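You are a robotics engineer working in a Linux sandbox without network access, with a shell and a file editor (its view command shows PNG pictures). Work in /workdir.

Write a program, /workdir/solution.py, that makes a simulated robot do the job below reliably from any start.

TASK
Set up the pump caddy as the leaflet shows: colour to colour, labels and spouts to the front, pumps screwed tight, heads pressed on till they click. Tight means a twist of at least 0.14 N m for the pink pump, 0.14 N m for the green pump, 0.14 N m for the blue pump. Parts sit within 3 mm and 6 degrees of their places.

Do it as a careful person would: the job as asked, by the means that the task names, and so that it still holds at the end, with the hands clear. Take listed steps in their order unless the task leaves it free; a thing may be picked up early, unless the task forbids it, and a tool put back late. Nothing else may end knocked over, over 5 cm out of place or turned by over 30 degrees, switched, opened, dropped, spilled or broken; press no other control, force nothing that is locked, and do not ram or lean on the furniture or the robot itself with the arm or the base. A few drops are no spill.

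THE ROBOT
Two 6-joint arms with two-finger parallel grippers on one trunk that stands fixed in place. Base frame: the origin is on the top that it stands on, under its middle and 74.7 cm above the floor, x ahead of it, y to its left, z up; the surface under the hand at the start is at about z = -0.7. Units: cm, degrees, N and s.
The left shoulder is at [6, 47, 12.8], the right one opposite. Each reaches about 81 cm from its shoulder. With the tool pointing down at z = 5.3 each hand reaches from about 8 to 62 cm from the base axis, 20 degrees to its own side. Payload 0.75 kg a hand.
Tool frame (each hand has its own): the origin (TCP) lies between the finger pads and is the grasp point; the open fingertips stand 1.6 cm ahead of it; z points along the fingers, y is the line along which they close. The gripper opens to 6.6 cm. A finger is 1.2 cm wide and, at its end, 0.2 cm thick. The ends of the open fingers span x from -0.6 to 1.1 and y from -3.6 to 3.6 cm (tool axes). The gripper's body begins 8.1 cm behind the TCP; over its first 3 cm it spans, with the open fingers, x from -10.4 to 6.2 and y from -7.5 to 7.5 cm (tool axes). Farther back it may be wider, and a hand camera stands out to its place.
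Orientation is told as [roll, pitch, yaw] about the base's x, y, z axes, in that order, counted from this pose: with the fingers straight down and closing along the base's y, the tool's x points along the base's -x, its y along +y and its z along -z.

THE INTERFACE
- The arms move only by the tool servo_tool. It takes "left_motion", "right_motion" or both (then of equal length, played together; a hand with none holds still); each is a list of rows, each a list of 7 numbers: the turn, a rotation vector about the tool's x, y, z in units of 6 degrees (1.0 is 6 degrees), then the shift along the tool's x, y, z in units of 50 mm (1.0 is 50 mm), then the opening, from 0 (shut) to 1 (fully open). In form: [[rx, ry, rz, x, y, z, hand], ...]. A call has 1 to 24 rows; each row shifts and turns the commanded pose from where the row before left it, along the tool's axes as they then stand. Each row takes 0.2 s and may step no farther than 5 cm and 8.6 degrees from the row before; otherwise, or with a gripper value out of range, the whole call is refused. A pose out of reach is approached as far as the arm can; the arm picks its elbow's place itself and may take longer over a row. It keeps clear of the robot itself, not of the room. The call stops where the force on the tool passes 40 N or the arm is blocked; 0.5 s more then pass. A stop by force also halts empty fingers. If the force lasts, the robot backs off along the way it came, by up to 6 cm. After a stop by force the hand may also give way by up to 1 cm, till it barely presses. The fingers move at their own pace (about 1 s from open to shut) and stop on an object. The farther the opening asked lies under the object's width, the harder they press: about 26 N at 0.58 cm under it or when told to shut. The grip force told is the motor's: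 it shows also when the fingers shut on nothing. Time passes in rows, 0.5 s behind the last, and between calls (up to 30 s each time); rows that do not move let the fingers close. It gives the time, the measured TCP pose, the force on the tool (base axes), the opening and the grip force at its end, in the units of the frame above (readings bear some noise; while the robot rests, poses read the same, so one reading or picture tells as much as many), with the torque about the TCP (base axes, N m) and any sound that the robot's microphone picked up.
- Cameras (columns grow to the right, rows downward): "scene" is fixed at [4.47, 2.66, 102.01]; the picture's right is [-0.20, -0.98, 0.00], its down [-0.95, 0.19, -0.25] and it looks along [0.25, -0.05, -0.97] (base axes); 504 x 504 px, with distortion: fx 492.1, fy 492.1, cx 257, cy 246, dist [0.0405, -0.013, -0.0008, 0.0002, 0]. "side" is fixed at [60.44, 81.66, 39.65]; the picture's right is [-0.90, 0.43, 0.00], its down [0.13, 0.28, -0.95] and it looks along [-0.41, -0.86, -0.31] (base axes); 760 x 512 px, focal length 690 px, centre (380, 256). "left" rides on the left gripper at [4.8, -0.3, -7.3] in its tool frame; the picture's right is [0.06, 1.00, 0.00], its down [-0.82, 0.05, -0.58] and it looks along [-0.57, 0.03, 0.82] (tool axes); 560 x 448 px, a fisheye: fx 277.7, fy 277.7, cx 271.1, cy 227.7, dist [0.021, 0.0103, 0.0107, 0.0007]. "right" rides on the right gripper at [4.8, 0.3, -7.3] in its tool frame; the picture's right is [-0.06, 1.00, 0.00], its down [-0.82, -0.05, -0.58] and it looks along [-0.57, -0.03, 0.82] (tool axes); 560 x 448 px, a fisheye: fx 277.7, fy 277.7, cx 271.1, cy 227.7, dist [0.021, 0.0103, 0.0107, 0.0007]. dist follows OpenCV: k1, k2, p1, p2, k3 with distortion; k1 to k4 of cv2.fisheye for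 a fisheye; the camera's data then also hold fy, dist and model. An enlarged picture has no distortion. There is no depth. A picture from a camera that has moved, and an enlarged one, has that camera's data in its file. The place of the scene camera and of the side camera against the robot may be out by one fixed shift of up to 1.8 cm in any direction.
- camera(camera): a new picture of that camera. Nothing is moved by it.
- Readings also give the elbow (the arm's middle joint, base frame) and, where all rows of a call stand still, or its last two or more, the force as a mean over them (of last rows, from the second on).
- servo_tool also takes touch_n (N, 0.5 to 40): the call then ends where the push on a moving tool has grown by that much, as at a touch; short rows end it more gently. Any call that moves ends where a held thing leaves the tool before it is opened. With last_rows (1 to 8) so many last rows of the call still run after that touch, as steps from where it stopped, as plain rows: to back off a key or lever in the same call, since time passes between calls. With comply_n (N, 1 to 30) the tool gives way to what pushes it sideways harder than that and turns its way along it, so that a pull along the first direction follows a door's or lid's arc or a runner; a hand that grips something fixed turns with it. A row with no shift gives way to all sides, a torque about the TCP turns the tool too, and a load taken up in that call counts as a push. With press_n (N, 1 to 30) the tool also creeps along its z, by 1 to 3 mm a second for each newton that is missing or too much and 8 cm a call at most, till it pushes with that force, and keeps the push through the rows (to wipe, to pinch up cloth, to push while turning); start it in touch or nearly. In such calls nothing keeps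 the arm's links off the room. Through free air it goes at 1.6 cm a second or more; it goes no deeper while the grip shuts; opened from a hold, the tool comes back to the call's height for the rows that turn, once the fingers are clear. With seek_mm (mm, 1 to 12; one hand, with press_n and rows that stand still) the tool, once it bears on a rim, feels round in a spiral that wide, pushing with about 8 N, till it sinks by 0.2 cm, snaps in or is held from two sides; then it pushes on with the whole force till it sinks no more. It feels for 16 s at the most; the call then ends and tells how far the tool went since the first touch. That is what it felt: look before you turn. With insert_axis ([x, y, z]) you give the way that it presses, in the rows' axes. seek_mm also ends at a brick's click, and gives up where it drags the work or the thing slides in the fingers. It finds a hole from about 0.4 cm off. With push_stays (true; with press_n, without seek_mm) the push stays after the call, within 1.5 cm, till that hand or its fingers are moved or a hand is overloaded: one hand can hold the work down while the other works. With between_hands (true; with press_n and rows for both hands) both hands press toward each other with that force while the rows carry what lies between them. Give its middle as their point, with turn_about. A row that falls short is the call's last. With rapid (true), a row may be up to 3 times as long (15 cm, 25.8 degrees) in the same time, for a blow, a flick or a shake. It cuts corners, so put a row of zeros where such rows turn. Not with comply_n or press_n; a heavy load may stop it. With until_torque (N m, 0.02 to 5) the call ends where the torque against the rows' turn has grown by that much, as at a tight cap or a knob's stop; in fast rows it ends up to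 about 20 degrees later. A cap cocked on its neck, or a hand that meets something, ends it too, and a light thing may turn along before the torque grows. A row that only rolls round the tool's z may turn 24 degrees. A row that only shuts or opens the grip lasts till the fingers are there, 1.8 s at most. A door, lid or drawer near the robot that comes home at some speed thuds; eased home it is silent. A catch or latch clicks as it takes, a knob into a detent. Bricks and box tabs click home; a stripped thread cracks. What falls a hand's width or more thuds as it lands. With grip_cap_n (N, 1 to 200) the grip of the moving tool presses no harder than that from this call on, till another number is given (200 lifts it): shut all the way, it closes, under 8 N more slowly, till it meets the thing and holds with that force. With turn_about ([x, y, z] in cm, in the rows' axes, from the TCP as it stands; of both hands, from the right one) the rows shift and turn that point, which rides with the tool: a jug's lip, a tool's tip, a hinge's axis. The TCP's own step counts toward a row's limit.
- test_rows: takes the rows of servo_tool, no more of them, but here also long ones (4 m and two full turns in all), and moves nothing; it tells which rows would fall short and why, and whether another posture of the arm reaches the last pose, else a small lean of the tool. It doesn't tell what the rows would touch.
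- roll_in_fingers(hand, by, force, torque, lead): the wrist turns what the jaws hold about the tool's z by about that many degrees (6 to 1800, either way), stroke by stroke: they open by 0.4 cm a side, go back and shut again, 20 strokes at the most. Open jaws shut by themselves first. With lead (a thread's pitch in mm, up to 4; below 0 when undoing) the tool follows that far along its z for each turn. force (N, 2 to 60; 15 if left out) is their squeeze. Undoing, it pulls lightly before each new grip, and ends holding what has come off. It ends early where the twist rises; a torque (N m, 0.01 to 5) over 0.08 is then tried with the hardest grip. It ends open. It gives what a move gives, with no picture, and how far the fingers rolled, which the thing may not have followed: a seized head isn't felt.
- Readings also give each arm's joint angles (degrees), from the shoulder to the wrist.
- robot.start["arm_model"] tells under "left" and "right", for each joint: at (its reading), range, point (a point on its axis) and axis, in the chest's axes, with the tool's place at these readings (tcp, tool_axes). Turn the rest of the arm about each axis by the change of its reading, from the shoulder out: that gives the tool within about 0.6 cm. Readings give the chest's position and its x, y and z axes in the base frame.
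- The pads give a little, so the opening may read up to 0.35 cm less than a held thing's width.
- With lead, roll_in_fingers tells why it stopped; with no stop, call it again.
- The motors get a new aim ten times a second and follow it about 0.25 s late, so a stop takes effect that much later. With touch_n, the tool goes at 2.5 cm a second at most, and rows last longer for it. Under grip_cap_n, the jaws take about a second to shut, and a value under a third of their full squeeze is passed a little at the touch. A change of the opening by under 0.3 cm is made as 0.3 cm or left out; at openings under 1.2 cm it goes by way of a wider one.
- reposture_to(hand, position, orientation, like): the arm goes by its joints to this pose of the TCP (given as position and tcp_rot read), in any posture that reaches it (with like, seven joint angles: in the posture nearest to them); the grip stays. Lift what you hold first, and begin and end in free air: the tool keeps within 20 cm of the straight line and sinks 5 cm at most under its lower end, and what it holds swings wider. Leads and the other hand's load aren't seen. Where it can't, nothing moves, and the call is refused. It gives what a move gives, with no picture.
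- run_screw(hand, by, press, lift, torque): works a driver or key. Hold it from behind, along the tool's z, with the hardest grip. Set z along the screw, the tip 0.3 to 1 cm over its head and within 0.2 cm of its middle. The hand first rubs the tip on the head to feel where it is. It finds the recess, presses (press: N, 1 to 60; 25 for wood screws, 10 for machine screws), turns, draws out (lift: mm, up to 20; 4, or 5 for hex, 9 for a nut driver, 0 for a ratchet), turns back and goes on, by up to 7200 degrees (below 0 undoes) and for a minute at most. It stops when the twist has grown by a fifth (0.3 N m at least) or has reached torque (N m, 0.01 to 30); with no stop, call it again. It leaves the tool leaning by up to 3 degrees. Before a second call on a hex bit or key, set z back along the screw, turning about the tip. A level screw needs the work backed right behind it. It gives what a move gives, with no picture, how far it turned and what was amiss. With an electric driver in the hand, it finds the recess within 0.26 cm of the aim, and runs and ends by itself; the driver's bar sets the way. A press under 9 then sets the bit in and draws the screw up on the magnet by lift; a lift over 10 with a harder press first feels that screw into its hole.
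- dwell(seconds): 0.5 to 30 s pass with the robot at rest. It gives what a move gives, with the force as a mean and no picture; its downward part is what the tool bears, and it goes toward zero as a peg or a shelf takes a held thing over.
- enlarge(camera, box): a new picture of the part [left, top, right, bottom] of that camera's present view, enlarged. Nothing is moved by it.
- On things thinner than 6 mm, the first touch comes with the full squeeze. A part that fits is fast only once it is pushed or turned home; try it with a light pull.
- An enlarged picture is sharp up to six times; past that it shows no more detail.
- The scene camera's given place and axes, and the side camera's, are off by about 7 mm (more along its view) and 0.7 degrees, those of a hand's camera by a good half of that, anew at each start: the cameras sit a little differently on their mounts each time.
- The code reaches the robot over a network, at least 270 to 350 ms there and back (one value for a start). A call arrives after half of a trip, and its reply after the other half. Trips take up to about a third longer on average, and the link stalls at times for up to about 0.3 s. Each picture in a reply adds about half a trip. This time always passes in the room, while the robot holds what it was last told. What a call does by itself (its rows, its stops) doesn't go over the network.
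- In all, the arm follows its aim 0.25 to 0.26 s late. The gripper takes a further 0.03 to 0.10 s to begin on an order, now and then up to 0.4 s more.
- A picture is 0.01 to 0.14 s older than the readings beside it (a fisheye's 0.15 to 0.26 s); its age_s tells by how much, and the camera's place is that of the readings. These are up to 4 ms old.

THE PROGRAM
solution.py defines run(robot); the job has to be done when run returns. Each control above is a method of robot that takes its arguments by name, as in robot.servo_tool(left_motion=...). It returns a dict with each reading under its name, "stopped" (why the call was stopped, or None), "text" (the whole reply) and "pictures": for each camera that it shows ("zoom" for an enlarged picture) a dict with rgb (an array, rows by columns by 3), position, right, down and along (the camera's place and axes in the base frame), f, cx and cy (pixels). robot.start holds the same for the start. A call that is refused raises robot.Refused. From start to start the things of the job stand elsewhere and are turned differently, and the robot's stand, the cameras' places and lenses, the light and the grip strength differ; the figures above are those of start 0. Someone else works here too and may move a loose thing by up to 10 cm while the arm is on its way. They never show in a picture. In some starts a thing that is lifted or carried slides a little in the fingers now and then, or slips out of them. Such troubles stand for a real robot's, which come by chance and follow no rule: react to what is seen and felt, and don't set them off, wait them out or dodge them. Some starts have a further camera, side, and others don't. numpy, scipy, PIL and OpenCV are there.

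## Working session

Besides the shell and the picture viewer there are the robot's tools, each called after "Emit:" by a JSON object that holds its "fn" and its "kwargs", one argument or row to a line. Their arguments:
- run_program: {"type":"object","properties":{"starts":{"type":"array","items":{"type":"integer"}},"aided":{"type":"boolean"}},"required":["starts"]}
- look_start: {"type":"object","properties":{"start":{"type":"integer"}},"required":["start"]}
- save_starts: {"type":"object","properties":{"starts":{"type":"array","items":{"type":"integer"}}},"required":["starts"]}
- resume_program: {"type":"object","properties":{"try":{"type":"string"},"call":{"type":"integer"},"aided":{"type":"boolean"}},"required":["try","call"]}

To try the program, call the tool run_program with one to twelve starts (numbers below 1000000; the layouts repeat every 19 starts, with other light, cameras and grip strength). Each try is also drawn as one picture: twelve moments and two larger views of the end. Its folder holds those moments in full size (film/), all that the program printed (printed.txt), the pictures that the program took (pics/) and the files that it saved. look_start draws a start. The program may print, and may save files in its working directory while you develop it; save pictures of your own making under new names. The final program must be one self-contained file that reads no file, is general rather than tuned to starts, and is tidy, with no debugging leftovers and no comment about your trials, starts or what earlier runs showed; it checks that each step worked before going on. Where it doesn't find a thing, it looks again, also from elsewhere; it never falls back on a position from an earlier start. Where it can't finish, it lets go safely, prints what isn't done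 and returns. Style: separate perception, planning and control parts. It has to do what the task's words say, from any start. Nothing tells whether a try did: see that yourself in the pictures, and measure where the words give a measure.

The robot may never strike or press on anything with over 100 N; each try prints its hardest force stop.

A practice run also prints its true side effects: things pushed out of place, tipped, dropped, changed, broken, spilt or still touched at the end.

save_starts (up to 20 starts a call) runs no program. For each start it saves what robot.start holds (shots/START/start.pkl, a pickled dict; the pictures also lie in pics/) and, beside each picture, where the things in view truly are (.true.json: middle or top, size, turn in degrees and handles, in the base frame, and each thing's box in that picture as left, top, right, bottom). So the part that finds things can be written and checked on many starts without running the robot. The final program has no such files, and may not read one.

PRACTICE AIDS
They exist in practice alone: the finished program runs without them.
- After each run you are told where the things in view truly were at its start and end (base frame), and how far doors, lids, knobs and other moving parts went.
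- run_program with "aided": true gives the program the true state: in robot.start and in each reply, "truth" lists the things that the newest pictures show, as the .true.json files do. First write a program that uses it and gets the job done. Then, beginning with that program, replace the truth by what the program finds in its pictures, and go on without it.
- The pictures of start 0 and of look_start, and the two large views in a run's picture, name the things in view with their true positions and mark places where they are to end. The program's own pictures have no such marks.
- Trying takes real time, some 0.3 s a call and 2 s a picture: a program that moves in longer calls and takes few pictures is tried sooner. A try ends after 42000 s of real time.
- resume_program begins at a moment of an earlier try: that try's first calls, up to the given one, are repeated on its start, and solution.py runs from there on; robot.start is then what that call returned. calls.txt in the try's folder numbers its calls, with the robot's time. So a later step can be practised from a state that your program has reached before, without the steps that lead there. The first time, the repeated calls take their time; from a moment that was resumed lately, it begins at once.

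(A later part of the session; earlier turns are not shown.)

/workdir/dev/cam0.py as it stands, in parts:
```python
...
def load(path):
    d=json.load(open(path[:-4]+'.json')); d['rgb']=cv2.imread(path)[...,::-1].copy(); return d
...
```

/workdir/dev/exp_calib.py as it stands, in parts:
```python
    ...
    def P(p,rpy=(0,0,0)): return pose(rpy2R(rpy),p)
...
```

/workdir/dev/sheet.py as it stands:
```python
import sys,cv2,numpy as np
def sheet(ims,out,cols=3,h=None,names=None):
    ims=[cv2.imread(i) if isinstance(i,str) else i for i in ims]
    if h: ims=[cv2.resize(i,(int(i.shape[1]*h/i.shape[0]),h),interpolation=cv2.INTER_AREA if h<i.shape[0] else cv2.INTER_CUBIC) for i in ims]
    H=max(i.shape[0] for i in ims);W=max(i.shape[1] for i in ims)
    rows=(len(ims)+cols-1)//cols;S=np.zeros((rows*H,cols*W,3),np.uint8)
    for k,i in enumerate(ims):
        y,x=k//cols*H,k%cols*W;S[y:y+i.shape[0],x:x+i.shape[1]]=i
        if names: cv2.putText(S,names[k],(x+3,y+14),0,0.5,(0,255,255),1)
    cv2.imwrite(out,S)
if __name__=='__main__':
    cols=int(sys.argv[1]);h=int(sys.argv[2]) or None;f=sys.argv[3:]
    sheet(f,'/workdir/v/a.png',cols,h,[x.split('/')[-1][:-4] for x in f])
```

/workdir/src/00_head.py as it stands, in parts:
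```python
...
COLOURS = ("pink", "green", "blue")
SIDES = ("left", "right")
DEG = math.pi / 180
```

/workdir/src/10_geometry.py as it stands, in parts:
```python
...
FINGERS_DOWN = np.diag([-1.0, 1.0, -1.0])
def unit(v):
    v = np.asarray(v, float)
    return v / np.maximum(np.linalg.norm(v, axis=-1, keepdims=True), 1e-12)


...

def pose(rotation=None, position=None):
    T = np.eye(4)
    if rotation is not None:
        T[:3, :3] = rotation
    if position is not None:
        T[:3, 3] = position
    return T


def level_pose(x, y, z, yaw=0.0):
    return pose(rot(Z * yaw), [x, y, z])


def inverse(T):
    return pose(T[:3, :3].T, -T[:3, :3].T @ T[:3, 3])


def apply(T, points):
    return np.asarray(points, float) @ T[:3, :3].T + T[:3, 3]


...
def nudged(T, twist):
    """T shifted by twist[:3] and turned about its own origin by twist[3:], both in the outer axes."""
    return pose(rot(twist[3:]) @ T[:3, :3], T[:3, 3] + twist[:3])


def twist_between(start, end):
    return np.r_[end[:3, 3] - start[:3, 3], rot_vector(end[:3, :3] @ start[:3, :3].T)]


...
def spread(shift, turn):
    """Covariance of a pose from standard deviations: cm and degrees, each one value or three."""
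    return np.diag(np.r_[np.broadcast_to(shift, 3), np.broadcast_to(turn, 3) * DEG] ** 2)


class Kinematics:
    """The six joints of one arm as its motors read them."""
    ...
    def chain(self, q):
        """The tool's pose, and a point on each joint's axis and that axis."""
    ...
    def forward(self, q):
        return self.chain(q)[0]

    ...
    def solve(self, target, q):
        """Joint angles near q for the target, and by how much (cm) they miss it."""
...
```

```bash
cd /workdir
cat > src/20_models.py <<'EOF'


# ======================================================================================
# Models
# ======================================================================================
# The caddy's frame is the world of this program: its origin lies under the caddy's middle on
# the work board, x runs along the row of pockets to the right, y to the back and z up.
# Each part has its origin on its own axis, z up, and its front (label, spout) towards -y.

CADDY_SIZE = np.array([22.5, 12.5, 3.6])
POCKET_PITCH, POCKET_Y, POCKET_WIDTH, POCKET_FLOOR = 7.2, 2.65, 5.1, 0.6
STRIP_Y, STRIP_SIZE = -0.65, (4.4, 0.85)
SLOT_Y, SLOT_SIZE, SLOT_FLOOR = -3.4, (16.2, 4.0), 2.4
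TROUGH_SIZE = np.array([16.0, 3.8, 2.0])
BOTTLE_WIDTH, BOTTLE_SHOULDER, BOTTLE_HEIGHT = 4.9, 9.2, 10.5
COLLAR_RADIUS, COLLAR_HEIGHT, STEM_TOP, TUBE_LENGTH = 1.58, 1.7, 3.35, 7.8
HEAD_RADIUS, HEAD_HEIGHT, SPOUT_REACH = 1.23, 2.3, 4.25
RACK_HEIGHT = 8.4
FULL_OPENING, FINGERTIP = 6.6, 1.6

_AROUND = np.arange(16) * math.pi / 8
SUPPORT_DIRECTIONS = np.vstack(
    [np.c_[np.cos(_AROUND) * math.cos(e), np.sin(_AROUND) * math.cos(e), np.full(16, math.sin(e))]
     for e in (-math.pi / 4, 0, math.pi / 4)] + [Z, -Z])


class Solid:
    """A convex piece of a shape. `edge` tells how its outline looks; None if it only hides things."""

    def __init__(self, vertices, edge=None, weight=1.0):
        self.vertices, self.edge, self.weight = np.asarray(vertices, float), edge, weight
        self.middle = self.vertices.mean(0)
        self.radius = np.linalg.norm(self.vertices - self.middle, axis=1).max()
        few = len(self.vertices) <= 24
        self.normals = np.unique(ConvexHull(self.vertices).equations[:, :3].round(6), axis=0) if few \
            else SUPPORT_DIRECTIONS
        self.offsets = (self.vertices @ self.normals.T).max(0)

    def crossing(self, eye, rays, margin):
        """Where lines from the eye enter and leave the solid grown by margin, in lengths of their rays."""
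        rate = rays @ self.normals.T
        with np.errstate(divide="ignore", invalid="ignore"):
            t = (self.offsets + margin - self.normals @ eye) / np.where(rate == 0, 1e-12, rate)
        return np.where(rate < 0, t, -np.inf).max(1), np.where(rate >= 0, t, np.inf).min(1)

    def distance(self, points):
        """How far points lie outside the solid at the least; negative inside."""
        return (points @ self.normals.T - self.offsets).max(-1)

    def outline(self, eye):
        """The closed line on the solid that the eye sees as its outline."""
        along = unit(self.middle - eye)
        right = unit(np.cross(along, X if abs(along[0]) < 0.9 else Y))
        rays = self.vertices - eye
        flat = np.c_[rays @ right, rays @ np.cross(along, right)] / np.maximum(rays @ along, 1e-3)[:, None]
        return self.vertices[cv2.convexHull(flat.astype(np.float32), returnPoints=False)[:, 0]]


class Mark:
    """A closed flat line on a shape's surface that shows as an edge."""

    def __init__(self, points, normal, edge, weight=1.0):
        self.points, self.normal = np.asarray(points, float), np.asarray(normal, float)
        self.edge, self.weight = edge, weight
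        self.middle = self.points.mean(0)


class Shape:
    def __init__(self, solids, marks=()):
        self.solids, self.marks = list(solids), list(marks)
        self.vertices = np.vstack([s.vertices for s in self.solids])


def ring(radius, z, count=40):
    a = np.arange(count) * 2 * math.pi / count
    return np.c_[radius * np.cos(a), radius * np.sin(a), np.full(count, z)]


def lathe(*profile):
    return np.vstack([ring(radius, z) for radius, z in profile])


def oblong(x, y, z, width, depth, radius=0.0):
    a = np.linspace(0, math.pi / 2, 6 if radius else 1)
    return np.vstack([
        np.c_[x + sx * (width / 2 - radius) + radius * np.cos(a + k * math.pi / 2),
              y + sy * (depth / 2 - radius) + radius * np.sin(a + k * math.pi / 2), np.full(len(a), z)]
        for k, (sx, sy) in enumerate(((1, 1), (-1, 1), (-1, -1), (1, -1)))])


def block(low, high, corner=0.0, top=0.0, foot=0.0):
    """A box with rounded upright corners and rounded top and foot edges."""
    (x, y), (width, depth) = (np.add(low, high) / 2)[:2], np.subtract(high, low)[:2]
    layers = []
    for z, radius, way in ((low[2], foot, 1), (high[2], top, -1)):
        for a in np.linspace(0, math.pi / 2, 5 if radius else 1):
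            inset = radius * (1 - math.cos(a))
            layers.append(oblong(x, y, z + way * radius * (1 - math.sin(a)), width - 2 * inset, depth - 2 * inset,
                                 max(corner - inset, 0.01) if corner else 0.0))
    return np.vstack(layers)


def upright_oblong(x, y, z, width, height):
    return np.array([[x + sx * width / 2, y, z + sz * height / 2] for sx, sz in ((1, 1), (-1, 1), (-1, -1), (1, -1))])


def caddy_shape(order):
    """The caddy with its pockets' colours in this order from left to right."""
    half, top = CADDY_SIZE / 2, CADDY_SIZE[2]
    marks = [Mark(oblong(0, SLOT_Y, top, *SLOT_SIZE, 0.4), Z, "dark")]
    for colour, x in zip(order, (-POCKET_PITCH, 0, POCKET_PITCH)):
        marks += [Mark(oblong(x, STRIP_Y, top, *STRIP_SIZE), Z, colour),
                  Mark(oblong(x, POCKET_Y, top, POCKET_WIDTH, POCKET_WIDTH, 0.5), Z, "dark")]
    body = block([-half[0], -half[1], 0], [half[0], half[1], top], 0.5, 0.4, 0.1)
    return Shape([Solid(body, "light", 0.3)], marks)


def bottle_shape(colour):
    half = BOTTLE_WIDTH / 2
    return Shape([Solid(block([-half, -half, 0], [half, half, BOTTLE_SHOULDER], 0.6, 0.5, 0.4), colour),
                  Solid(lathe((1.1, BOTTLE_SHOULDER), (1.16, 9.6), (1.16, 10.2), (1.1, BOTTLE_HEIGHT)), colour)],
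                 [Mark(ring(0.87, BOTTLE_HEIGHT), Z, "dark")])


def pump_shape(colour):
    """The origin lies on the collar's lower rim."""
    collar = lathe((COLLAR_RADIUS, 0), (COLLAR_RADIUS, COLLAR_HEIGHT - 0.2), (COLLAR_RADIUS - 0.2, COLLAR_HEIGHT))
    return Shape([Solid(collar, colour),
                  Solid(lathe((0.4, COLLAR_HEIGHT), (0.4, STEM_TOP - 0.1), (0.3, STEM_TOP)), "light"),
                  Solid(lathe((0.25, 0), (0.25, -TUBE_LENGTH)), "any"),
                  Solid(lathe((0.6, 0), (0.6, -1.6), (0.25, -2.2)))])


def head_shape(colour):
    disc = lathe((0.95, 1.0), (HEAD_RADIUS, 1.5), (HEAD_RADIUS, 2.05), (1.05, HEAD_HEIGHT))
    return Shape([Solid(disc, colour), Solid(lathe((0.95, 0), (0.95, 1.0)), colour),
                  Solid(block([-0.4, -SPOUT_REACH, 1.3], [0.4, 0, 2.1], 0.2, 0.2, 0.2), colour)])


def trough_shape():
    half = TROUGH_SIZE / 2
    return Shape([Solid(block([-half[0], -half[1], 0], [half[0], half[1], TROUGH_SIZE[2]], 0.35))],
                 [Mark(oblong(0, 0, TROUGH_SIZE[2], TROUGH_SIZE[0] - 0.1, TROUGH_SIZE[1] - 0.1, 0.3), Z, "any")])


def fingers_shape(opening):
    """Both fingers in the tool's frame."""
    finger = np.array([[-0.6, 0, 1.6], [0.6, 0, 1.6], [-0.6, 0.25, 1.6], [0.6, 0.25, 1.6],
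                       [-2.0, 0, -6.0], [2.5, 0, -6.0], [-2.0, 3.0, -6.0], [2.5, 3.0, -6.0]])
    return Shape([Solid((finger + [0, opening / 2, 0]) * [1, way, 1]) for way in (1, -1)])


class Thing:
    """A shape at a pose. `spread` is the covariance of that pose; None if the pose is taken as known."""

    def __init__(self, name, shape, place, spread=None, seen=True):
        self.name, self.shape, self.pose, self.spread = name, shape, place, spread
        self.seen = seen  # False: it hides other things, but its own edges are not used

    def at(self, place=None, spread=None, seen=True):
        return Thing(self.name, self.shape, self.pose if place is None else place, spread, seen)
EOF
cat > src/30_vision.py <<'EOF'


# ======================================================================================
# Perception: pictures
# ======================================================================================

HUE_RANGES = {"pink": (318, 366), "green": (88, 160), "blue": (198, 240)}


def ramp(value, low, high):
    return np.clip((value - low) / (high - low), 0, 1)


class Picture:
    """A white-balanced picture with its lens. `pose` is the camera's: x right, y down, z along the view."""

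    def __init__(self, data, white=None):
        self.f = np.array([data["f"], data.get("fy", data["f"])])
        self.centre = np.array([data["cx"], data["cy"]])
        self.fisheye = data.get("model") == "fisheye"
        self.dist = np.asarray(data.get("dist", np.zeros(5)), float)
        axes = Rotation.from_matrix(np.c_[data["right"], data["down"], data["along"]]).as_matrix()
        self.told = pose(axes, data["position"])
        self.pose = self.told
        self.white = self.white_of(data["rgb"]) if white is None else white
        self.rgb = (data["rgb"] / self.white).astype(np.float32)
        self.size = np.array(self.rgb.shape[1::-1])
        self.hsv = cv2.cvtColor(cv2.GaussianBlur(self.rgb, (0, 0), 0.6), cv2.COLOR_RGB2HSV)
        self._masks = {}

    @staticmethod
    def white_of(rgb):
        pixels = cv2.blur(rgb, (3, 3)).reshape(-1, 3).astype(float)
        darkest = pixels.min(1)
        return np.maximum(np.median(pixels[darkest >= np.percentile(darkest, 96)], axis=0), 1.0)

    def mask(self, colour):
        """How well each pixel fits the colour, from 0 to 1."""
        if colour not in self._masks:
            hue, saturation, value = cv2.split(self.hsv)
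            low, high = HUE_RANGES[colour]
            off = abs((hue - (low + high) / 2 + 180) % 360 - 180) - (high - low) / 2
            self._masks[colour] = (ramp(off, 6, -2) * ramp(saturation, 0.14, 0.26)
                                   * ramp(saturation * value, 0.03, 0.06)).astype(np.float32)
        return self._masks[colour]

    def lens(self, local):
        """Pixels of points given in the camera's frame."""
        x, y, z = local[..., 0], local[..., 1], local[..., 2]
        if self.fisheye:
            r = np.maximum(np.hypot(x, y), 1e-9)
            angle = np.arctan2(r, z)
            scale = angle * np.polyval(np.r_[self.dist[3::-1], 1], np.minimum(angle, 1.4) ** 2) / r
            return np.stack([x * scale, y * scale], -1) * self.f + self.centre
        x, y = x / np.maximum(z, 1e-3), y / np.maximum(z, 1e-3)
        k1, k2, p1, p2, k3 = self.dist
        r2 = np.minimum(x * x + y * y, 1.5)
        scale = 1 + r2 * (k1 + r2 * (k2 + r2 * k3))
        return np.stack([x * scale + 2 * p1 * x * y + p2 * (r2 + 2 * x * x),
                         y * scale + 2 * p2 * x * y + p1 * (r2 + 2 * y * y)], -1) * self.f + self.centre

    def project(self, points):
        return self.lens(apply(inverse(self.pose), points))

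    def rays(self, pixels):
        pixels = np.asarray(pixels, float)
        flat = (pixels - self.centre) / self.f
        for _ in range(8):
            r = np.maximum(np.linalg.norm(flat, axis=-1, keepdims=True), 1e-9)
            local = np.concatenate([flat / r * np.sin(r), np.cos(r)] if self.fisheye else [flat, np.ones_like(r)], -1)
            flat = flat + 0.8 * (pixels - self.lens(local)) / self.f
        return unit(local) @ self.pose[:3, :3].T

    def on_level(self, pixels, z):
        """The points at height z that show at these pixels."""
        rays, eye = self.rays(pixels), self.pose[:3, 3]
        return eye + rays * ((z - eye[2]) / np.minimum(rays[..., 2:], -1e-3))

    def shows(self, pixels, margin=3.0):
        inside = np.all((pixels > margin) & (pixels < self.size - 1 - margin), axis=-1)
        if self.fisheye:
            inside &= np.linalg.norm((pixels - self.centre) / self.f, axis=-1) < 1.06
        return inside

    @staticmethod
    def sample(layer, pixels):
        pixels = np.atleast_2d(pixels).astype(np.float32)
        grid = pixels if pixels.ndim == 3 else pixels[:, None]
        values = cv2.remap(layer, grid, None, cv2.INTER_LINEAR, borderMode=cv2.BORDER_REPLICATE)
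        return values if pixels.ndim == 3 else values[:, 0]


# ======================================================================================
# Perception: fitting models to the edges in a picture
# ======================================================================================

def hidden(eye, points, things, own=None, skip=None, colour=None):
    """Which points the things hide from the eye. Solids of `colour` also blot out what lies before them."""
    result, rays = np.zeros(len(points), bool), points - eye
    lengths = np.linalg.norm(rays, axis=1)
    for thing in things:
        local_eye, local_rays = apply(inverse(thing.pose), eye), rays @ thing.pose[:3, :3]
        for solid in thing.shape.solids:
            if solid is skip and thing is own:
                continue
            to_middle = solid.middle - local_eye
            near = np.linalg.norm(np.cross(local_rays, to_middle), axis=1) < (solid.radius + 0.3) * lengths
            near &= ~result
            if near.any():
                enter, leave = solid.crossing(local_eye, local_rays[near], -0.03 if thing is own else 0.12)
                end = np.inf if colour in COLOURS and solid.edge == colour else 1 - 0.3 / lengths[near]
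                result[near] = (enter < leave) & (leave > 0) & (enter < end)
    return result


def expected_edges(picture, thing, things, spacing):
    """Points on the thing's visible edges, about `spacing` pixels apart.

    Gives the points in the thing's frame, the edges' outward normals in the picture, their looks and weights.
    """
    eye = picture.pose[:3, 3]
    local_eye = apply(inverse(thing.pose), eye)
    lines = [(s.outline(local_eye), s, s) for s in thing.shape.solids if s.edge]
    lines += [(m.points, m, None) for m in thing.shape.marks if unit(local_eye - m.middle) @ m.normal > 0.15]
    found = []
    for line, source, solid in lines:
        line = np.vstack([line, line[:1]])
        corners = picture.project(apply(thing.pose, line))
        run = np.r_[0, np.cumsum(np.minimum(np.linalg.norm(np.diff(corners, axis=0), axis=1), 600) + 1e-6)]
        stops = np.linspace(0, run[-1], int(np.clip(run[-1] / spacing, 12, 160)), endpoint=False) + spacing / 3
        points, before, after = (np.stack([np.interp((stops + d) % run[-1], run, line[:, k]) for k in range(3)], -1)
                                 for d in (0, -1.0, 1.0))
        world = apply(thing.pose, points)
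        pixels = picture.project(world)
        along = unit(picture.project(apply(thing.pose, after)) - picture.project(apply(thing.pose, before)))
        normals = along[:, ::-1] * [1, -1]
        inward = picture.project(apply(thing.pose, points + 0.02 * (source.middle - points))) - pixels
        normals *= -np.sign((normals * inward).sum(1))[:, None]
        keep = picture.shows(pixels, 5)
        if keep.any():
            keep[keep] = ~hidden(eye, world[keep], things, thing, solid, source.edge if solid else None)
        if keep.any():
            found.append((points[keep], normals[keep], source.edge, source.weight))
    return found


def find_edges(picture, pixels, normals, look, reach):
    """Searches across each expected edge. Gives how far off the edge lies (pixels) and how sure that is."""
    steps = np.arange(-math.ceil(reach) - 3.5, math.ceil(reach) + 3.51, 0.5)
    grid = pixels[:, None] + steps[None, :, None] * normals[:, None]
    side = normals[:, None, ::-1] * [1, -1]
    rgb = sum(picture.sample(picture.rgb, grid + k * side) for k in (-1, 0, 1)) / 3

    def at(profile, offset):
        return profile[:, 6 + offset:profile.shape[1] - 6 + offset]

    def flanks(profile):
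        return sum(at(profile, -k) for k in (3, 4, 5, 6)) / 4, sum(at(profile, k) for k in (3, 4, 5, 6)) / 4

    slope = np.linalg.norm(at(rgb, 2) + at(rgb, 1) - at(rgb, -1) - at(rgb, -2), axis=-1) / 2
    if look in COLOURS:
        inner, outer = flanks(picture.sample(picture.mask(look), grid))
        fits = ramp(inner - outer, 0.3, 0.8) * ramp(slope, 0.01, 0.05)
    else:
        inner, outer = flanks(rgb.mean(-1))
        contrast = (inner - outer) / (inner + outer + 0.1)
        if look == "any":
            fits = ramp(slope / (inner + outer + 0.1), 0.03, 0.12)
        else:
            fits = ramp(contrast if look == "light" else -contrast, 0.015, 0.08)
        if picture.fisheye and look != "dark":
            fits *= ramp(outer, 0.2, 0.3) if look == "any" else ramp(inner, 0.2, 0.3)
    peak = (slope[:, 1:-1] >= slope[:, :-2]) & (slope[:, 1:-1] > slope[:, 2:])
    places = steps[7:-7]
    merit = peak * (fits * np.sqrt(slope))[:, 1:-1] * np.exp(-0.7 * (places / reach) ** 2)
    rows, best = np.arange(len(pixels)), merit.argmax(1)
    left, middle, right = (slope[rows, best + k] for k in range(3))
    offsets = places[best] + 0.25 * (left - right) / np.minimum(left - 2 * middle + right, -1e-9)
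    sure = np.where(merit[rows, best] > 0, fits[rows, best + 1], 0.0)
    return np.where(sure > 0, offsets, 0.0), sure


class Fit:
    """Adjusts the camera's pose and the poses of the uncertain things until their edges lie on the picture's.

    `camera_spread` is the covariance of the camera's pose, None if that is fixed.
    Afterwards `poses`, `spreads`, `support` (the share of a thing's visible edges that were met) and
    `count` (how many were) hold the outcome by the things' names, the camera's under "camera".
    """

    EDGE_NOISE = 1.0  # pixels; generous, since neighbouring samples err alike

    def __init__(self, picture, things, camera_spread=None, reaches=(10, 6, 3, 2), spacing=5.0):
        self.picture = picture
        self.things = [t.at(t.pose, t.spread, t.seen) for t in things]
        self.free = [("camera", picture, camera_spread)] if camera_spread is not None else []
        self.free += [(t.name, t, t.spread) for t in self.things if t.spread is not None]
        self.priors = [owner.pose for _, owner, _ in self.free]
        self.slots = {name: slice(6 * k, 6 * k + 6) for k, (name, _, _) in enumerate(self.free)}
        self.prior_weight = np.zeros((6 * len(self.free),) * 2)
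        for name, _, covariance in self.free:
            self.prior_weight[self.slots[name], self.slots[name]] = np.linalg.inv(covariance)
        self.weight, self.matches = self.prior_weight, []
        for reach in reaches:
            self.match(reach, spacing)
            for share in (0.6, 0.35, 0.25) if self.free else ():
                self.adjust(max(share * reach, 0.6))
        self.report()

    def match(self, reach, spacing):
        self.matches = []
        for thing in self.things:
            edges = expected_edges(self.picture, thing, self.things, spacing) if thing.seen else []
            for points, normals, look, weight in edges:
                pixels = self.picture.project(apply(thing.pose, points))
                offsets, sure = find_edges(self.picture, pixels, normals, look, reach)
                self.matches.append((thing, points, normals, (pixels * normals).sum(1) + offsets, sure, weight))

    def misses(self, thing, points, normals, targets):
        return targets - (self.picture.project(apply(thing.pose, points)) * normals).sum(1)

    def adjust(self, tolerance):
        weight = self.prior_weight.copy()
        pull = weight @ np.concatenate([twist_between(owner.pose, prior)
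                                        for (_, owner, _), prior in zip(self.free, self.priors)])
        camera = self.picture.pose
        for thing, points, normals, targets, sure, trust in self.matches:
            world = apply(thing.pose, points)
            shown = self.picture.project(world[None] + np.vstack([np.zeros(3), 1e-3 * np.eye(3)])[:, None])
            across = (shown * normals).sum(-1)
            gradient, miss = (across[1:] - across[0]).T / 1e-3, targets - across[0]
            J = np.zeros((len(points), len(pull)))
            if "camera" in self.slots:
                J[:, self.slots["camera"]] = -np.c_[gradient, np.cross(world - camera[:3, 3], gradient)]
            if thing.name in self.slots:
                J[:, self.slots[thing.name]] = np.c_[gradient, np.cross(world - thing.pose[:3, 3], gradient)]
            w = sure * trust / (1 + (miss / tolerance) ** 2) ** 2 / max(self.EDGE_NOISE, tolerance) ** 2
            weight += J.T @ (J * w[:, None])
            pull += J.T @ (miss * w)
        step = np.linalg.solve(weight, pull)
        for name, owner, _ in self.free:
            owner.pose = nudged(owner.pose, step[self.slots[name]])
        self.weight = weight

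    def report(self):
        covariance = np.linalg.inv(self.weight) if self.free else None
        self.spreads = {name: covariance[s, s] for name, s in self.slots.items()}
        self.poses = {t.name: t.pose for t in self.things}
        self.poses["camera"] = self.picture.pose
        met, expected = (dict.fromkeys(self.poses, 0.0) for _ in range(2))
        for thing, points, normals, targets, sure, trust in self.matches:
            good = (abs(self.misses(thing, points, normals, targets)) < 1.3) & (sure > 0.25)
            for name in (thing.name, "camera"):
                met[name] += trust * good.sum()
                expected[name] += trust * len(good)
        self.count = met
        self.support = {name: met[name] / max(expected[name], 1.0) for name in met}
EOF
cat > dev/dv.py <<'EOF'
import glob,pickle,sys,json,time
for _p in sorted(glob.glob('/workdir/src/*.py')): exec(compile(open(_p).read(),_p,'exec'))
from sheet import sheet
np.set_printoptions(precision=2,suppress=True,linewidth=190,floatmode='fixed',sign=' ')
def rpy2R(rpy): return Rotation.from_euler('xyz',rpy,degrees=True).as_matrix()@FINGERS_DOWN
def read_pose(o,h): return pose(rpy2R(o[h+'_tcp_rot']),o[h+'_position'])
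def bgr(p): return np.ascontiguousarray((np.clip(p.rgb*0.9,0,1)*255).astype(np.uint8)[...,::-1])
def draw(p,fit=None,things=(),k=2):
    im=cv2.resize(bgr(p),None,fx=k,fy=k,interpolation=cv2.INTER_CUBIC)
    def dot(u,c): cv2.circle(im,(int((u[0]+.5)*k*16-8),int((u[1]+.5)*k*16-8)),18,c,-1,cv2.LINE_AA,4)
    if fit:
        for thing,points,normals,targets,sure,trust in fit.matches:
            px=p.project(apply(thing.pose,points)); m=fit.misses(thing,points,normals,targets)
            for u,mm,s in zip(px,m,sure): dot(u,(0,255,0) if abs(mm)<1.3 and s>.25 else (0,0,255) if s>.25 else (255,0,255))
    for t in things:
        eye=apply(inverse(t.pose),p.pose[:3,3])
        for line in [s.outline(eye) for s in t.shape.solids]+[m.points for m in t.shape.marks]:
            line=np.vstack([np.linspace(a,b,6) for a,b in zip(line,np.roll(line,-1,0))])
            px=np.clip(p.project(apply(t.pose,line)),-3000,3000); cv2.polylines(im,[((px+.5)*k*16-8).astype(np.int32)],True,(0,255,255),1,cv2.LINE_AA,4)
    return im
def truth_pose(c,yaw,h): return level_pose(c[0],c[1],c[2]-h,yaw*DEG)
EOF
cat > dev/t1.py <<'EOF'
from dv import *
W=level_pose(30.8,2.1,0.3,-88*DEG); Wi=inverse(W)
caddy=Thing('caddy',caddy_shape(COLOURS),np.eye(4))
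for run in ('005_start17','005_start36'):
    L=pickle.load(open(f'/workdir/runs/{run}/log.pkl','rb')); last=L[0][2]; ims=[]
    for i,(n,k,o) in enumerate(L):
        if 'left_position' in o: last=o
        if n=='camera' and k['camera'] in SIDES:
            h=k['camera']; p=Picture(o['pictures'][h]); T=Wi@read_pose(last,h); p.pose=Wi@p.told; p0=p.pose
            t=time.time()
            f=Fit(p,[caddy],spread(1,4),reaches=(30,20,12,6,3,2))
            M=inverse(p0)@T
            tw=twist_between(T,p.pose@M)
            if i%5==0: print(run,i,h,tw[:3],tw[3:]/DEG,'sup %.2f n %d'%(f.support['caddy'],f.count['caddy']),'%.2fs'%(time.time()-t))
            ims.append(draw(p,f,k=1))
    if run.endswith('17'): sheet([ims[j] for j in (0,4,7,9,11,29,36,38)],'/workdir/v/a.png',4)
EOF
cd dev; python3 t1.py
```

```text
005_start17 30 left [ 0.32  0.90 -0.15] [ 1.43  0.07 -3.50] sup 0.89 n 263 0.06s
005_start17 40 left [ 0.28  0.00 -0.43] [ 4.31  1.34 -4.15] sup 0.72 n 368 0.07s
005_start17 50 left [ 0.42  0.75 -0.19] [ 1.46  0.29 -3.10] sup 0.88 n 292 0.06s
005_start17 60 left [ 0.13  0.10 -0.61] [ 3.73  0.97 -3.99] sup 0.69 n 345 0.07s
005_start17 70 left [ 0.53  0.57 -0.21] [ 2.03  0.42 -3.69] sup 0.88 n 333 0.07s
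005_start17 85 right [ 0.31  0.28 -0.27] [-2.47  0.27 -0.83] sup 0.78 n 339 0.07s
005_start17 100 right [ 0.09  0.21 -0.16] [-1.92 -0.49 -0.70] sup 0.91 n 278 0.06s
005_start17 110 right [ 0.40  0.16 -0.22] [-2.02  0.56 -0.68] sup 0.84 n 341 0.07s
005_start17 120 right [ 0.24  0.49 -0.21] [-2.49  0.06 -1.11] sup 0.89 n 281 0.06s
005_start17 130 right [ 0.32  0.23 -0.24] [-2.19  0.22 -0.85] sup 0.77 n 339 0.07s
005_start17 140 right [ 0.27  0.26 -0.29] [-1.80 -0.19 -1.08] sup 0.89 n 282 0.06s
005_start36 30 left [ 0.51  0.82 -0.20] [ 1.71 -0.07 -3.47] sup 0.88 n 261 0.06s
005_start36 40 left [ 0.32  0.10 -0.40] [ 4.45  1.25 -4.11] sup 0.71 n 359 0.07s
005_start36 50 left [ 0.60  0.71 -0.24] [ 1.71  0.10 -3.17] sup 0.87 n 289 0.06s
005_start36 60 left [ 0.17  0.19 -0.59] [ 3.93  0.90 -3.98] sup 0.69 n 345 0.07s
005_start36 70 left [ 0.63  0.58 -0.22] [ 1.82 -0.07 -3.83] sup 0.89 n 339 0.07s
005_start36 85 right [ 0.54  0.50  0.22] [-3.20  0.07 -1.41] sup 0.75 n 323 0.07s
005_start36 100 right [ 0.44  0.10  0.32] [-2.30 -0.04 -1.24] sup 0.88 n 261 0.06s
005_start36 110 right [ 0.22  0.33  0.28] [-1.74 -0.15 -1.33] sup 0.83 n 331 0.07s
005_start36 120 right [ 0.71  0.34  0.11] [-3.13  0.50 -1.36] sup 0.88 n 271 0.06s
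005_start36 130 right [ 0.39  0.45  0.29] [-2.52 -0.41 -1.44] sup 0.75 n 323 0.08s
005_start36 140 right [ 0.52  0.03  0.18] [-2.04 -0.06 -1.59] sup 0.85 n 262 0.07s
```

View /workdir/v/a.png

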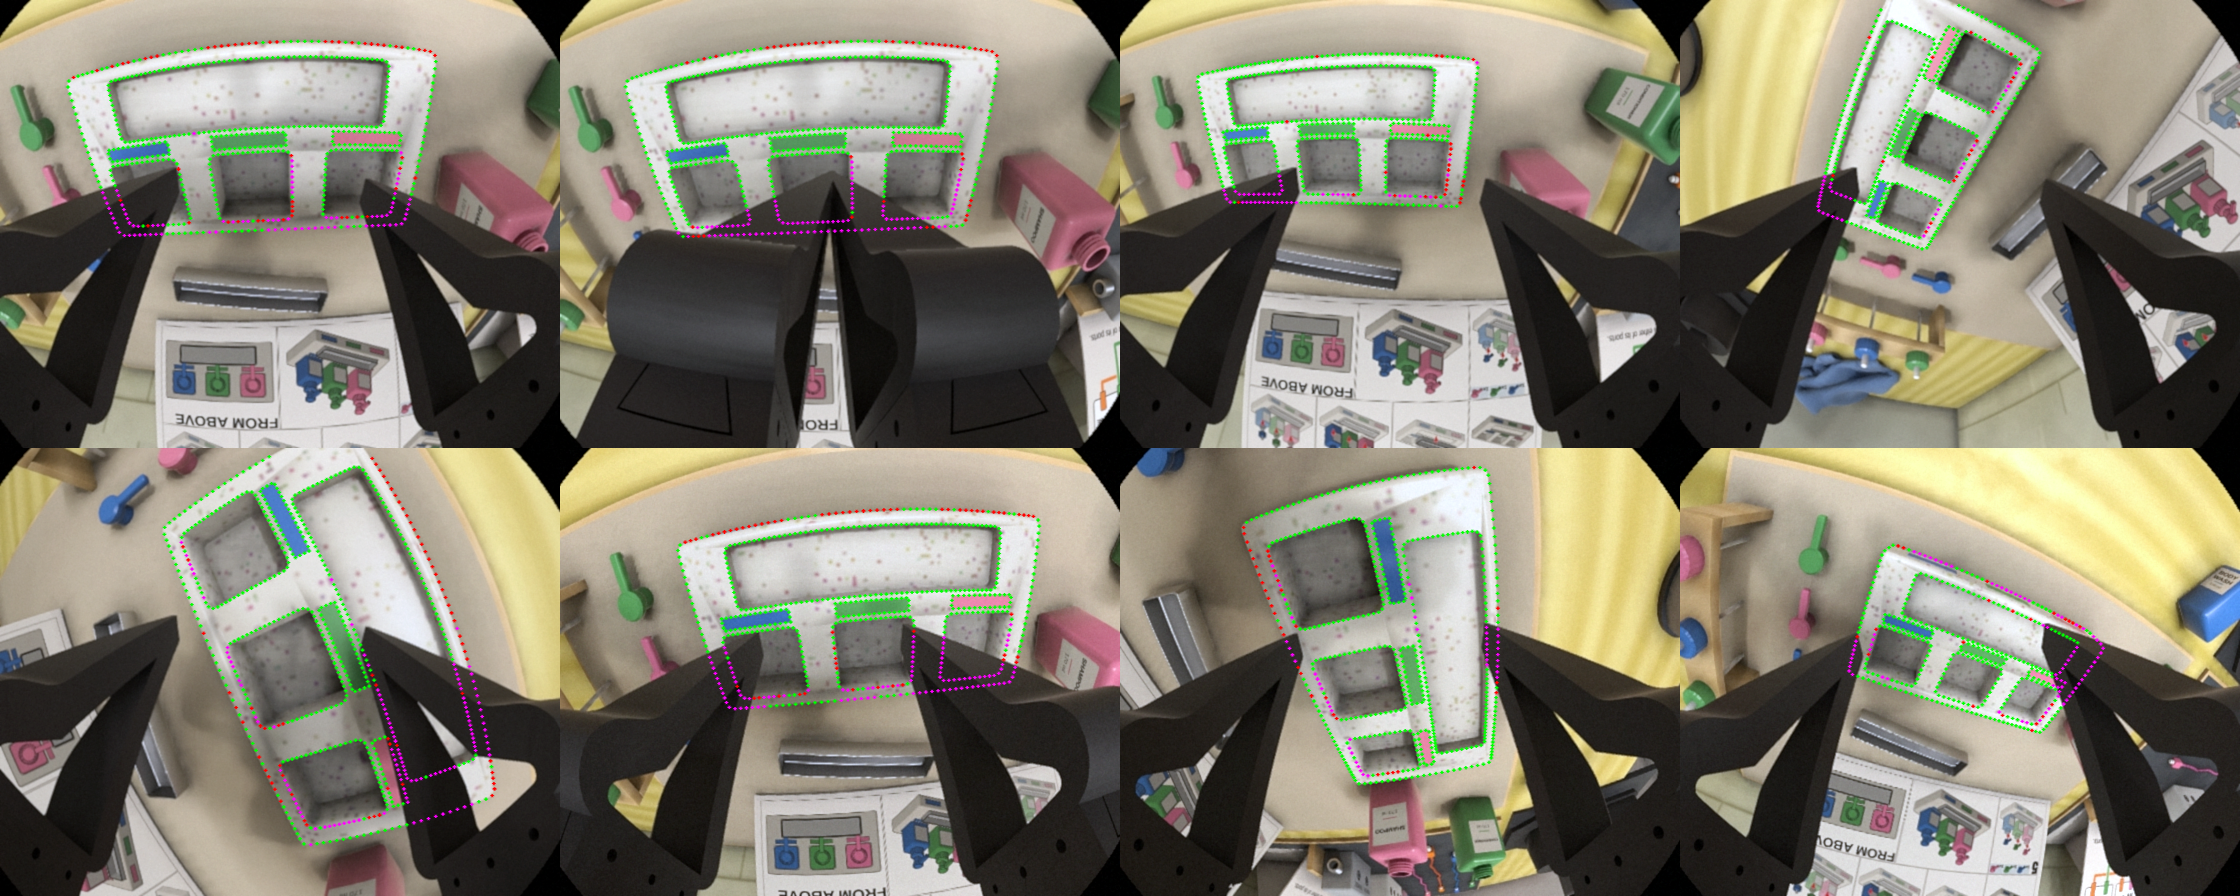

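```bash
cd /workdir
cat > dev/shapefit.py <<'EOF'
from dv import *
def lines_of(p,thing):
    eye=apply(inverse(thing.pose),p.pose[:3,3]); out=[]
    for src,line in [(s,s.outline(eye)) for s in thing.shape.solids if s.edge]+[(m,m.points) for m in thing.shape.marks]:
        n=max(2,int(160/len(line)))
        line=np.vstack([np.linspace(a,b,max(n,int(np.linalg.norm(a-b)/0.4)),endpoint=False) for a,b in zip(line,np.roll(line,-1,0))])
        out.append(p.project(apply(thing.pose,line)))
    return out
def sdist(px,line):
    a=line;b=np.roll(line,-1,0);d=b-a;L=(d*d).sum(1)+1e-12
    t=np.clip(((px[:,None]-a)*d).sum(-1)/L,0,1);v=px[:,None]-(a+t[...,None]*d);D=(v*v).sum(-1);k=D.argmin(1);r=np.arange(len(px))
    area=np.sign((a[:,0]*b[:,1]-a[:,1]*b[:,0]).sum())
    return np.sqrt(D[r,k])*np.sign(v[r,k,0]*d[k,1]-v[r,k,1]*d[k,0])*area
def shapefit(build,params,views,rounds=3,step=0.02,prior=0.3):
    """views: list of dict(p=Picture, pose, spread, others=[Things], colour)"""
    names=list(params); x=np.array([params[n] for n in names],float); x0=x.copy()
    for r in range(rounds):
        H=np.eye(len(x))/prior**2; g=H@(x0-x); rs=[]; cache={}
        def shp(c,k):
            if (c,k) not in cache:
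                y=x.copy()
                if k>=0: y[k]+=step
                cache[c,k]=build(dict(zip(names,y)),c)
            return cache[c,k]
        for v in views:
            p=v['p'];c=v.get('colour'); th=Thing('t',shp(c,-1),v['pose'],v['spread'])
            f=Fit(p,[th]+v.get('others',[]),None,reaches=(4,2.5)); v['fit']=f; th=f.things[0]
            if r>0 or True: v['last']=th.pose
            L0=lines_of(p,th); px=[];w=[]
            for thing,pts,nrm,tg,sure,trust in f.matches:
                if thing is not th: continue
                m=f.misses(thing,pts,nrm,tg); k=sure>.4
                if not k.any(): continue
                u=p.project(apply(thing.pose,pts)); li=int(np.argmin([abs(sdist(u,l)).mean() for l in L0]))
                px.append((li,(u+nrm*m[:,None])[k])); w.append(sure[k]*trust)
            if not px: continue
            def res(t):
                L=lines_of(p,t); return np.concatenate([sdist(u,L[li]) for li,u in px])
            r0=res(th); w=np.concatenate(w)/(1+(r0/0.8)**2)**2; rs.append(r0)
            E=np.diag([.01,.01,.01,.001,.001,.001])
            Jp=np.array([(res(th.at(nudged(th.pose,e)))-r0)/e.sum() for e in E]).T
            Jx=np.array([(res(Thing('t',shp(c,k),th.pose))-r0)/step for k in range(len(x))]).T
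            Pi=np.linalg.inv(v['spread']); A=Jp.T@(Jp*w[:,None])+Pi; B=Jp.T@(Jx*w[:,None]); gp=-Jp.T@(r0*w)+Pi@twist_between(th.pose,v['pose'])
            H+=Jx.T@(Jx*w[:,None])-B.T@np.linalg.solve(A,B); g+=-Jx.T@(r0*w)-B.T@np.linalg.solve(A,gp)
        x=x+np.linalg.solve(H,g); rs=np.concatenate(rs)
        print('round',r,'median |res| %.3f'%np.median(abs(rs)),len(rs))
    sd=np.sqrt(np.diag(np.linalg.inv(H)))
    print(', '.join('%s=%.3f(%.3f)'%t for t in zip(names,x,sd))); return dict(zip(names,x))
EOF
cat > dev/t2.py <<'EOF'
from shapefit import *
W=level_pose(30.8,2.1,0.3,-88*DEG); Wi=inverse(W)
caddy=Thing('caddy',caddy_shape(COLOURS),np.eye(4)); views=[]
for run in ('005_start17','005_start36'):
    L=pickle.load(open(f'/workdir/runs/{run}/log.pkl','rb'))
    for i,(n,k,o) in enumerate(L):
        if n=='camera' and k['camera'] in SIDES and i%3:
            p=Picture(o['pictures'][k['camera']]); p.pose=Wi@p.told
            f=Fit(p,[caddy],spread(1,4),reaches=(30,20,12,6,3,2))
            if f.support['caddy']>.6: views.append(dict(p=p,pose=np.eye(4),spread=spread(1,5)))
def build(P,c):
    top=3.6; marks=[Mark(oblong(0,P['sy'],top,P['sw'],P['sd'],P['sr']),Z,'dark')]
    for colour,x in zip(COLOURS,(-7.2,0,7.2)):
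        marks+=[Mark(oblong(x,P['ty'],top+P['tz'],P['tw'],P['td']),Z,colour),Mark(oblong(x,2.65,top,P['pw'],P['pd'],P['pr']),Z,'dark')]
    return Shape([Solid(block([-P['w']/2,P['y0'],P['z0']],[P['w']/2,P['y1'],top],P['cr'],P['tr'],0.1),'light',.3)],marks)
print(len(views))
shapefit(build,dict(sy=-3.4,sw=16.2,sd=4.0,sr=.4,ty=-.65,tz=0.01,tw=4.4,td=.85,pw=5.1,pd=5.1,pr=.5,w=22.5,y0=-6.25,y1=6.25,z0=0,cr=.5,tr=.4),views)
EOF
cd dev; time python3 t2.py
```

```text
76
round 0 median |res| 0.304 31634
round 1 median |res| 0.145 31817
round 2 median |res| 0.130 31918
sy=-3.432(0.004), sw=16.230(0.007), sd=4.021(0.002), sr=0.444(0.012), ty=-0.660(0.004), tz=0.031(0.006), tw=4.391(0.005), td=0.843(0.002), pw=5.042(0.003), pd=5.017(0.007), pr=0.437(0.009), w=22.431(0.017), y0=-6.180(0.005), y1=6.259(0.010), z0=0.137(0.098), cr=0.458(0.033), tr=0.312(0.018)
real	0m55.559s
user	0m54.918s
sys	0m0.771s
```

```bash
cd /workdir; python3 - <<'EOF'
import re
s=open('src/20_models.py').read()
s=s.replace("7.2, 2.65, 5.1, 0.6","7.2, 2.65, 5.04, 0.6").replace("-0.65, (4.4, 0.85)","-0.66, (4.4, 0.845)").replace("-3.4, (16.2, 4.0), 2.4","-3.43, (16.23, 4.02), 2.4")
s=s.replace("*SLOT_SIZE, 0.4)","*SLOT_SIZE, 0.44)").replace("STRIP_Y, top, *STRIP_SIZE","STRIP_Y, top + 0.03, *STRIP_SIZE").replace("POCKET_WIDTH, POCKET_WIDTH, 0.5)","POCKET_WIDTH, POCKET_WIDTH, 0.44)")
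s=s.replace("block([-half[0], -half[1], 0], [half[0], half[1], top], 0.5, 0.4, 0.1)","block([-half[0], 0.04 - half[1], 0], [half[0], 0.04 + half[1], top], 0.45, 0.31, 0.2)").replace("np.array([22.5, 12.5, 3.6])","np.array([22.44, 12.44, 3.6])")
open('src/20_models.py','w').write(s)
EOF
cat > dev/t3.py <<'EOF'
from dv import *
from scipy.optimize import least_squares
W=level_pose(30.8,2.1,0.3,-88*DEG); Wi=inverse(W)
caddy=Thing('caddy',caddy_shape(COLOURS),np.eye(4)); D={}
for run in ('005_start17','005_start36'):
    L=pickle.load(open(f'/workdir/runs/{run}/log.pkl','rb')); last=L[0][2]
    kin={h:Kinematics(L[0][2],h) for h in SIDES}
    for i,(n,k,o) in enumerate(L):
        if 'left_position' in o: last=o
        if n=='camera' and k['camera'] in SIDES:
            h=k['camera']; p=Picture(o['pictures'][h]); p.pose=Wi@p.told
            f=Fit(p,[caddy],spread(1,4),reaches=(30,20,12,6,3,2,2))
            D.setdefault((run,h),[]).append(dict(kin=kin[h],T=read_pose(last,h),q=np.array(last[h+'_joint angles'])[Kinematics.JOINTS],told=p.told,cam=W@p.pose,cov=f.spreads['camera'],sup=f.support['caddy']))
for key,V in D.items():
    M=[inverse(v['T'])@v['told'] for v in V]; M0=pose(Rotation.from_matrix([m[:3,:3] for m in M]).mean().as_matrix(),np.mean([m[:3,3] for m in M],0))
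    print(key,'mount',M0[:3,3],'scatter',np.std([twist_between(M0,m) for m in M],0)/[1,1,1,DEG,DEG,DEG],'minsup',min(v['sup'] for v in V))
    for v in V: v['M']=M0; v['q']=v['kin'].solve(v['told']@inverse(M0),v['q'])[0]
print('fit sd',np.sqrt(np.diag(V[8]['cov']))/[1,1,1,DEG,DEG,DEG])
pickle.dump({k:[{a:(b if a!='kin' else b.__dict__) for a,b in v.items()} for v in V] for k,V in D.items()},open('/workdir/dev/calib.pkl','wb'))
EOF
cat > dev/t4.py <<'EOF'
from dv import *
from scipy.optimize import least_squares
D=pickle.load(open('/workdir/dev/calib.pkl','rb'))
def gravity(kin,q):
    T,P,A=kin.chain(q); wrist=P[4]; elbow=P[2]
    ms=[(1,0.8,(P[1]+elbow)/2),(2,0.8,(elbow+wrist)/2),(4,0.3,wrist),(5,0.7,apply(T,[0,0,-10]))]
    return np.array([sum(m*9.81*np.cross(c-P[j],-Z)@A[j]/100 for last,m,c in ms if j<=last) for j in range(6)])
for key,V in D.items():
    kin=Kinematics.__new__(Kinematics); kin.__dict__=V[0]['kin']; V=V[5:]
    G=np.array([gravity(kin,v['q']) for v in V])
    def res(x,mode):
        r=[]
        for v,g in zip(V,G):
            q=v['q']+x[:6]+(x[12:18]*g if mode>0 else 0)
            C=kin.forward(q)@nudged(np.eye(4),x[6:12]*[1,1,1,DEG,DEG,DEG])@v['M']
            if mode>1: C=nudged(np.eye(4),x[18:24]*[1,1,1,DEG,DEG,DEG])@C
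            Mi=inverse(v['M']); r.append(twist_between(C@Mi,v['cam']@Mi)/[1,1,1,DEG,DEG,DEG])
        return np.array(r)
    pr=np.r_[[3]*6,[.4]*3,[.4]*3,[2]*6,.1,.1,.1,.05,.05,.4]
    for mode in (0,2):
        s=least_squares(lambda x:np.r_[(res(x,mode)/[.05,.05,.05,.2,.2,.2]).ravel(),x/pr],np.zeros(24),loss='soft_l1'); x=s.x
        print(key,mode,'off',x[:6],'mount',x[6:12],'\n    compl',x[12:18],'base',x[18:],'rms',res(x,mode).std(0))
EOF
cd dev; python3 t3.py; python3 t4.py
```

```text
('005_start17', 'left') mount [ 4.75 -0.20 -7.19] scatter [ 0.02  0.02  0.02  0.04  0.03  0.03] minsup 0.7395915161036921
('005_start17', 'right') mount [ 4.79  0.27 -7.26] scatter [ 0.02  0.02  0.02  0.04  0.03  0.03] minsup 0.7949656750572082
('005_start36', 'left') mount [ 4.74 -0.21 -7.18] scatter [ 0.02  0.02  0.01  0.07  0.05  0.03] minsup 0.723966613672496
('005_start36', 'right') mount [ 4.79  0.28 -7.26] scatter [ 0.02  0.02  0.02  0.06  0.06  0.08] minsup 0.7333790267306374
fit sd [ 0.03  0.05  0.03  0.21  0.12  0.05]
('005_start17', 'left') 0 off [ 1.01  0.62 -0.47 -2.73 -0.74 -2.66] mount [-0.19 -0.07 -0.02 -0.25 -0.12  0.04] 
    compl [ 0.00  0.00  0.00  0.00  0.00  0.00] base [ 0.00  0.00  0.00  0.00  0.00  0.00] rms [ 0.08  0.03  0.05  0.11  0.23  0.05]
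('005_start17', 'left') 2 off [ 0.75 -0.45  0.04 -2.68 -0.83 -3.07] mount [-0.19 -0.04  0.16 -0.25 -0.14  0.04] 
    compl [-0.00  0.03  0.11  0.32 -0.17  0.00] base [-0.02 -0.51 -0.02  0.00  0.01  0.15] rms [ 0.04  0.02  0.03  0.10  0.18  0.04]
('005_start17', 'right') 0 off [-1.18  0.05  0.04  2.03  0.66 -0.48] mount [ 0.03  0.02  0.15 -0.10 -0.28 -0.01] 
    compl [ 0.00  0.00  0.00  0.00  0.00  0.00] base [ 0.00  0.00  0.00  0.00  0.00  0.00] rms [ 0.05  0.05  0.02  0.11  0.14  0.05]
('005_start17', 'right') 2 off [-1.15 -0.33  0.97  1.97  0.68  0.24] mount [ 0.04  0.03  0.20 -0.15 -0.33  0.00] 
    compl [-0.00  0.01 -0.15  0.14 -0.00  0.00] base [ 0.05 -0.24 -0.03  0.02  0.03  0.71] rms [ 0.03  0.02  0.02  0.09  0.09  0.03]
('005_start36', 'left') 0 off [ 0.97  0.59 -0.42 -2.63 -0.81 -2.80] mount [-0.19 -0.17 -0.01  0.05 -0.26  0.04] 
    compl [ 0.00  0.00  0.00  0.00  0.00  0.00] base [ 0.00  0.00  0.00  0.00  0.00  0.00] rms [ 0.08  0.04  0.04  0.10  0.18  0.04]
('005_start36', 'left') 2 off [ 0.74 -0.39  0.17 -2.60 -0.86 -3.25] mount [-0.19 -0.14  0.14  0.05 -0.28  0.04] 
    compl [-0.00  0.03  0.05  0.08  0.09 -0.00] base [-0.03 -0.49 -0.03 -0.01  0.02  0.22] rms [ 0.04  0.03  0.02  0.09  0.13  0.05]
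('005_start36', 'right') 0 off [-1.16  0.00  0.06  1.97  0.70  0.14] mount [-0.18 -0.13 -0.33  0.17  0.34  0.00] 
    compl [ 0.00  0.00  0.00  0.00  0.00  0.00] base [ 0.00  0.00  0.00  0.00  0.00  0.00] rms [ 0.05  0.05  0.03  0.13  0.15  0.06]
('005_start36', 'right') 2 off [-1.17 -0.53  1.10  1.92  0.70  0.87] mount [-0.17 -0.13 -0.25  0.11  0.28  0.01] 
    compl [-0.00  0.02 -0.14  0.34  0.08 -0.00] base [ 0.05 -0.22 -0.02  0.01  0.01  0.75] rms [ 0.04  0.02  0.02  0.12  0.11  0.05]
```

```bash
cd /workdir
cat > dev/t5.py <<'EOF'
from dv import *
L=pickle.load(open('/workdir/runs/005_start17/log.pkl','rb')); ims=[]; last=None
for i,(n,k,o) in enumerate(L):
    if 'left_position' in o: last=o
    if n in('camera','enlarge') and k['camera']=='left' and len(ims)<7:
        d=list(o['pictures'].values())[0]; print(i,n,last['left_width'],d['f'],d['cx'],d['cy'])
        im=(255*(d['rgb']/255.)**0.55).astype(np.uint8)[...,::-1].copy()
        if n=='camera':
            for x in range(0,560,50): cv2.line(im,(x,0),(x,6),(0,0,255)); cv2.line(im,(0,x),(6,x),(0,0,255))
        ims.append(im)
sheet([ims[0],ims[2],ims[3],ims[6]],'/workdir/v/a.png',2,h=700)
EOF
cd dev; python3 t5.py
```

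```text
11 camera 6.61 277.7 271.1 227.7
14 camera 5.0 277.7 271.1 227.7
17 camera 3.29 277.7 271.1 227.7
18 enlarge 3.29 631.6 254.7 379.3
21 camera 1.61 277.7 271.1 227.7
24 camera 0.0 277.7 271.1 227.7
25 enlarge 0.0 631.6 254.7 379.3
```

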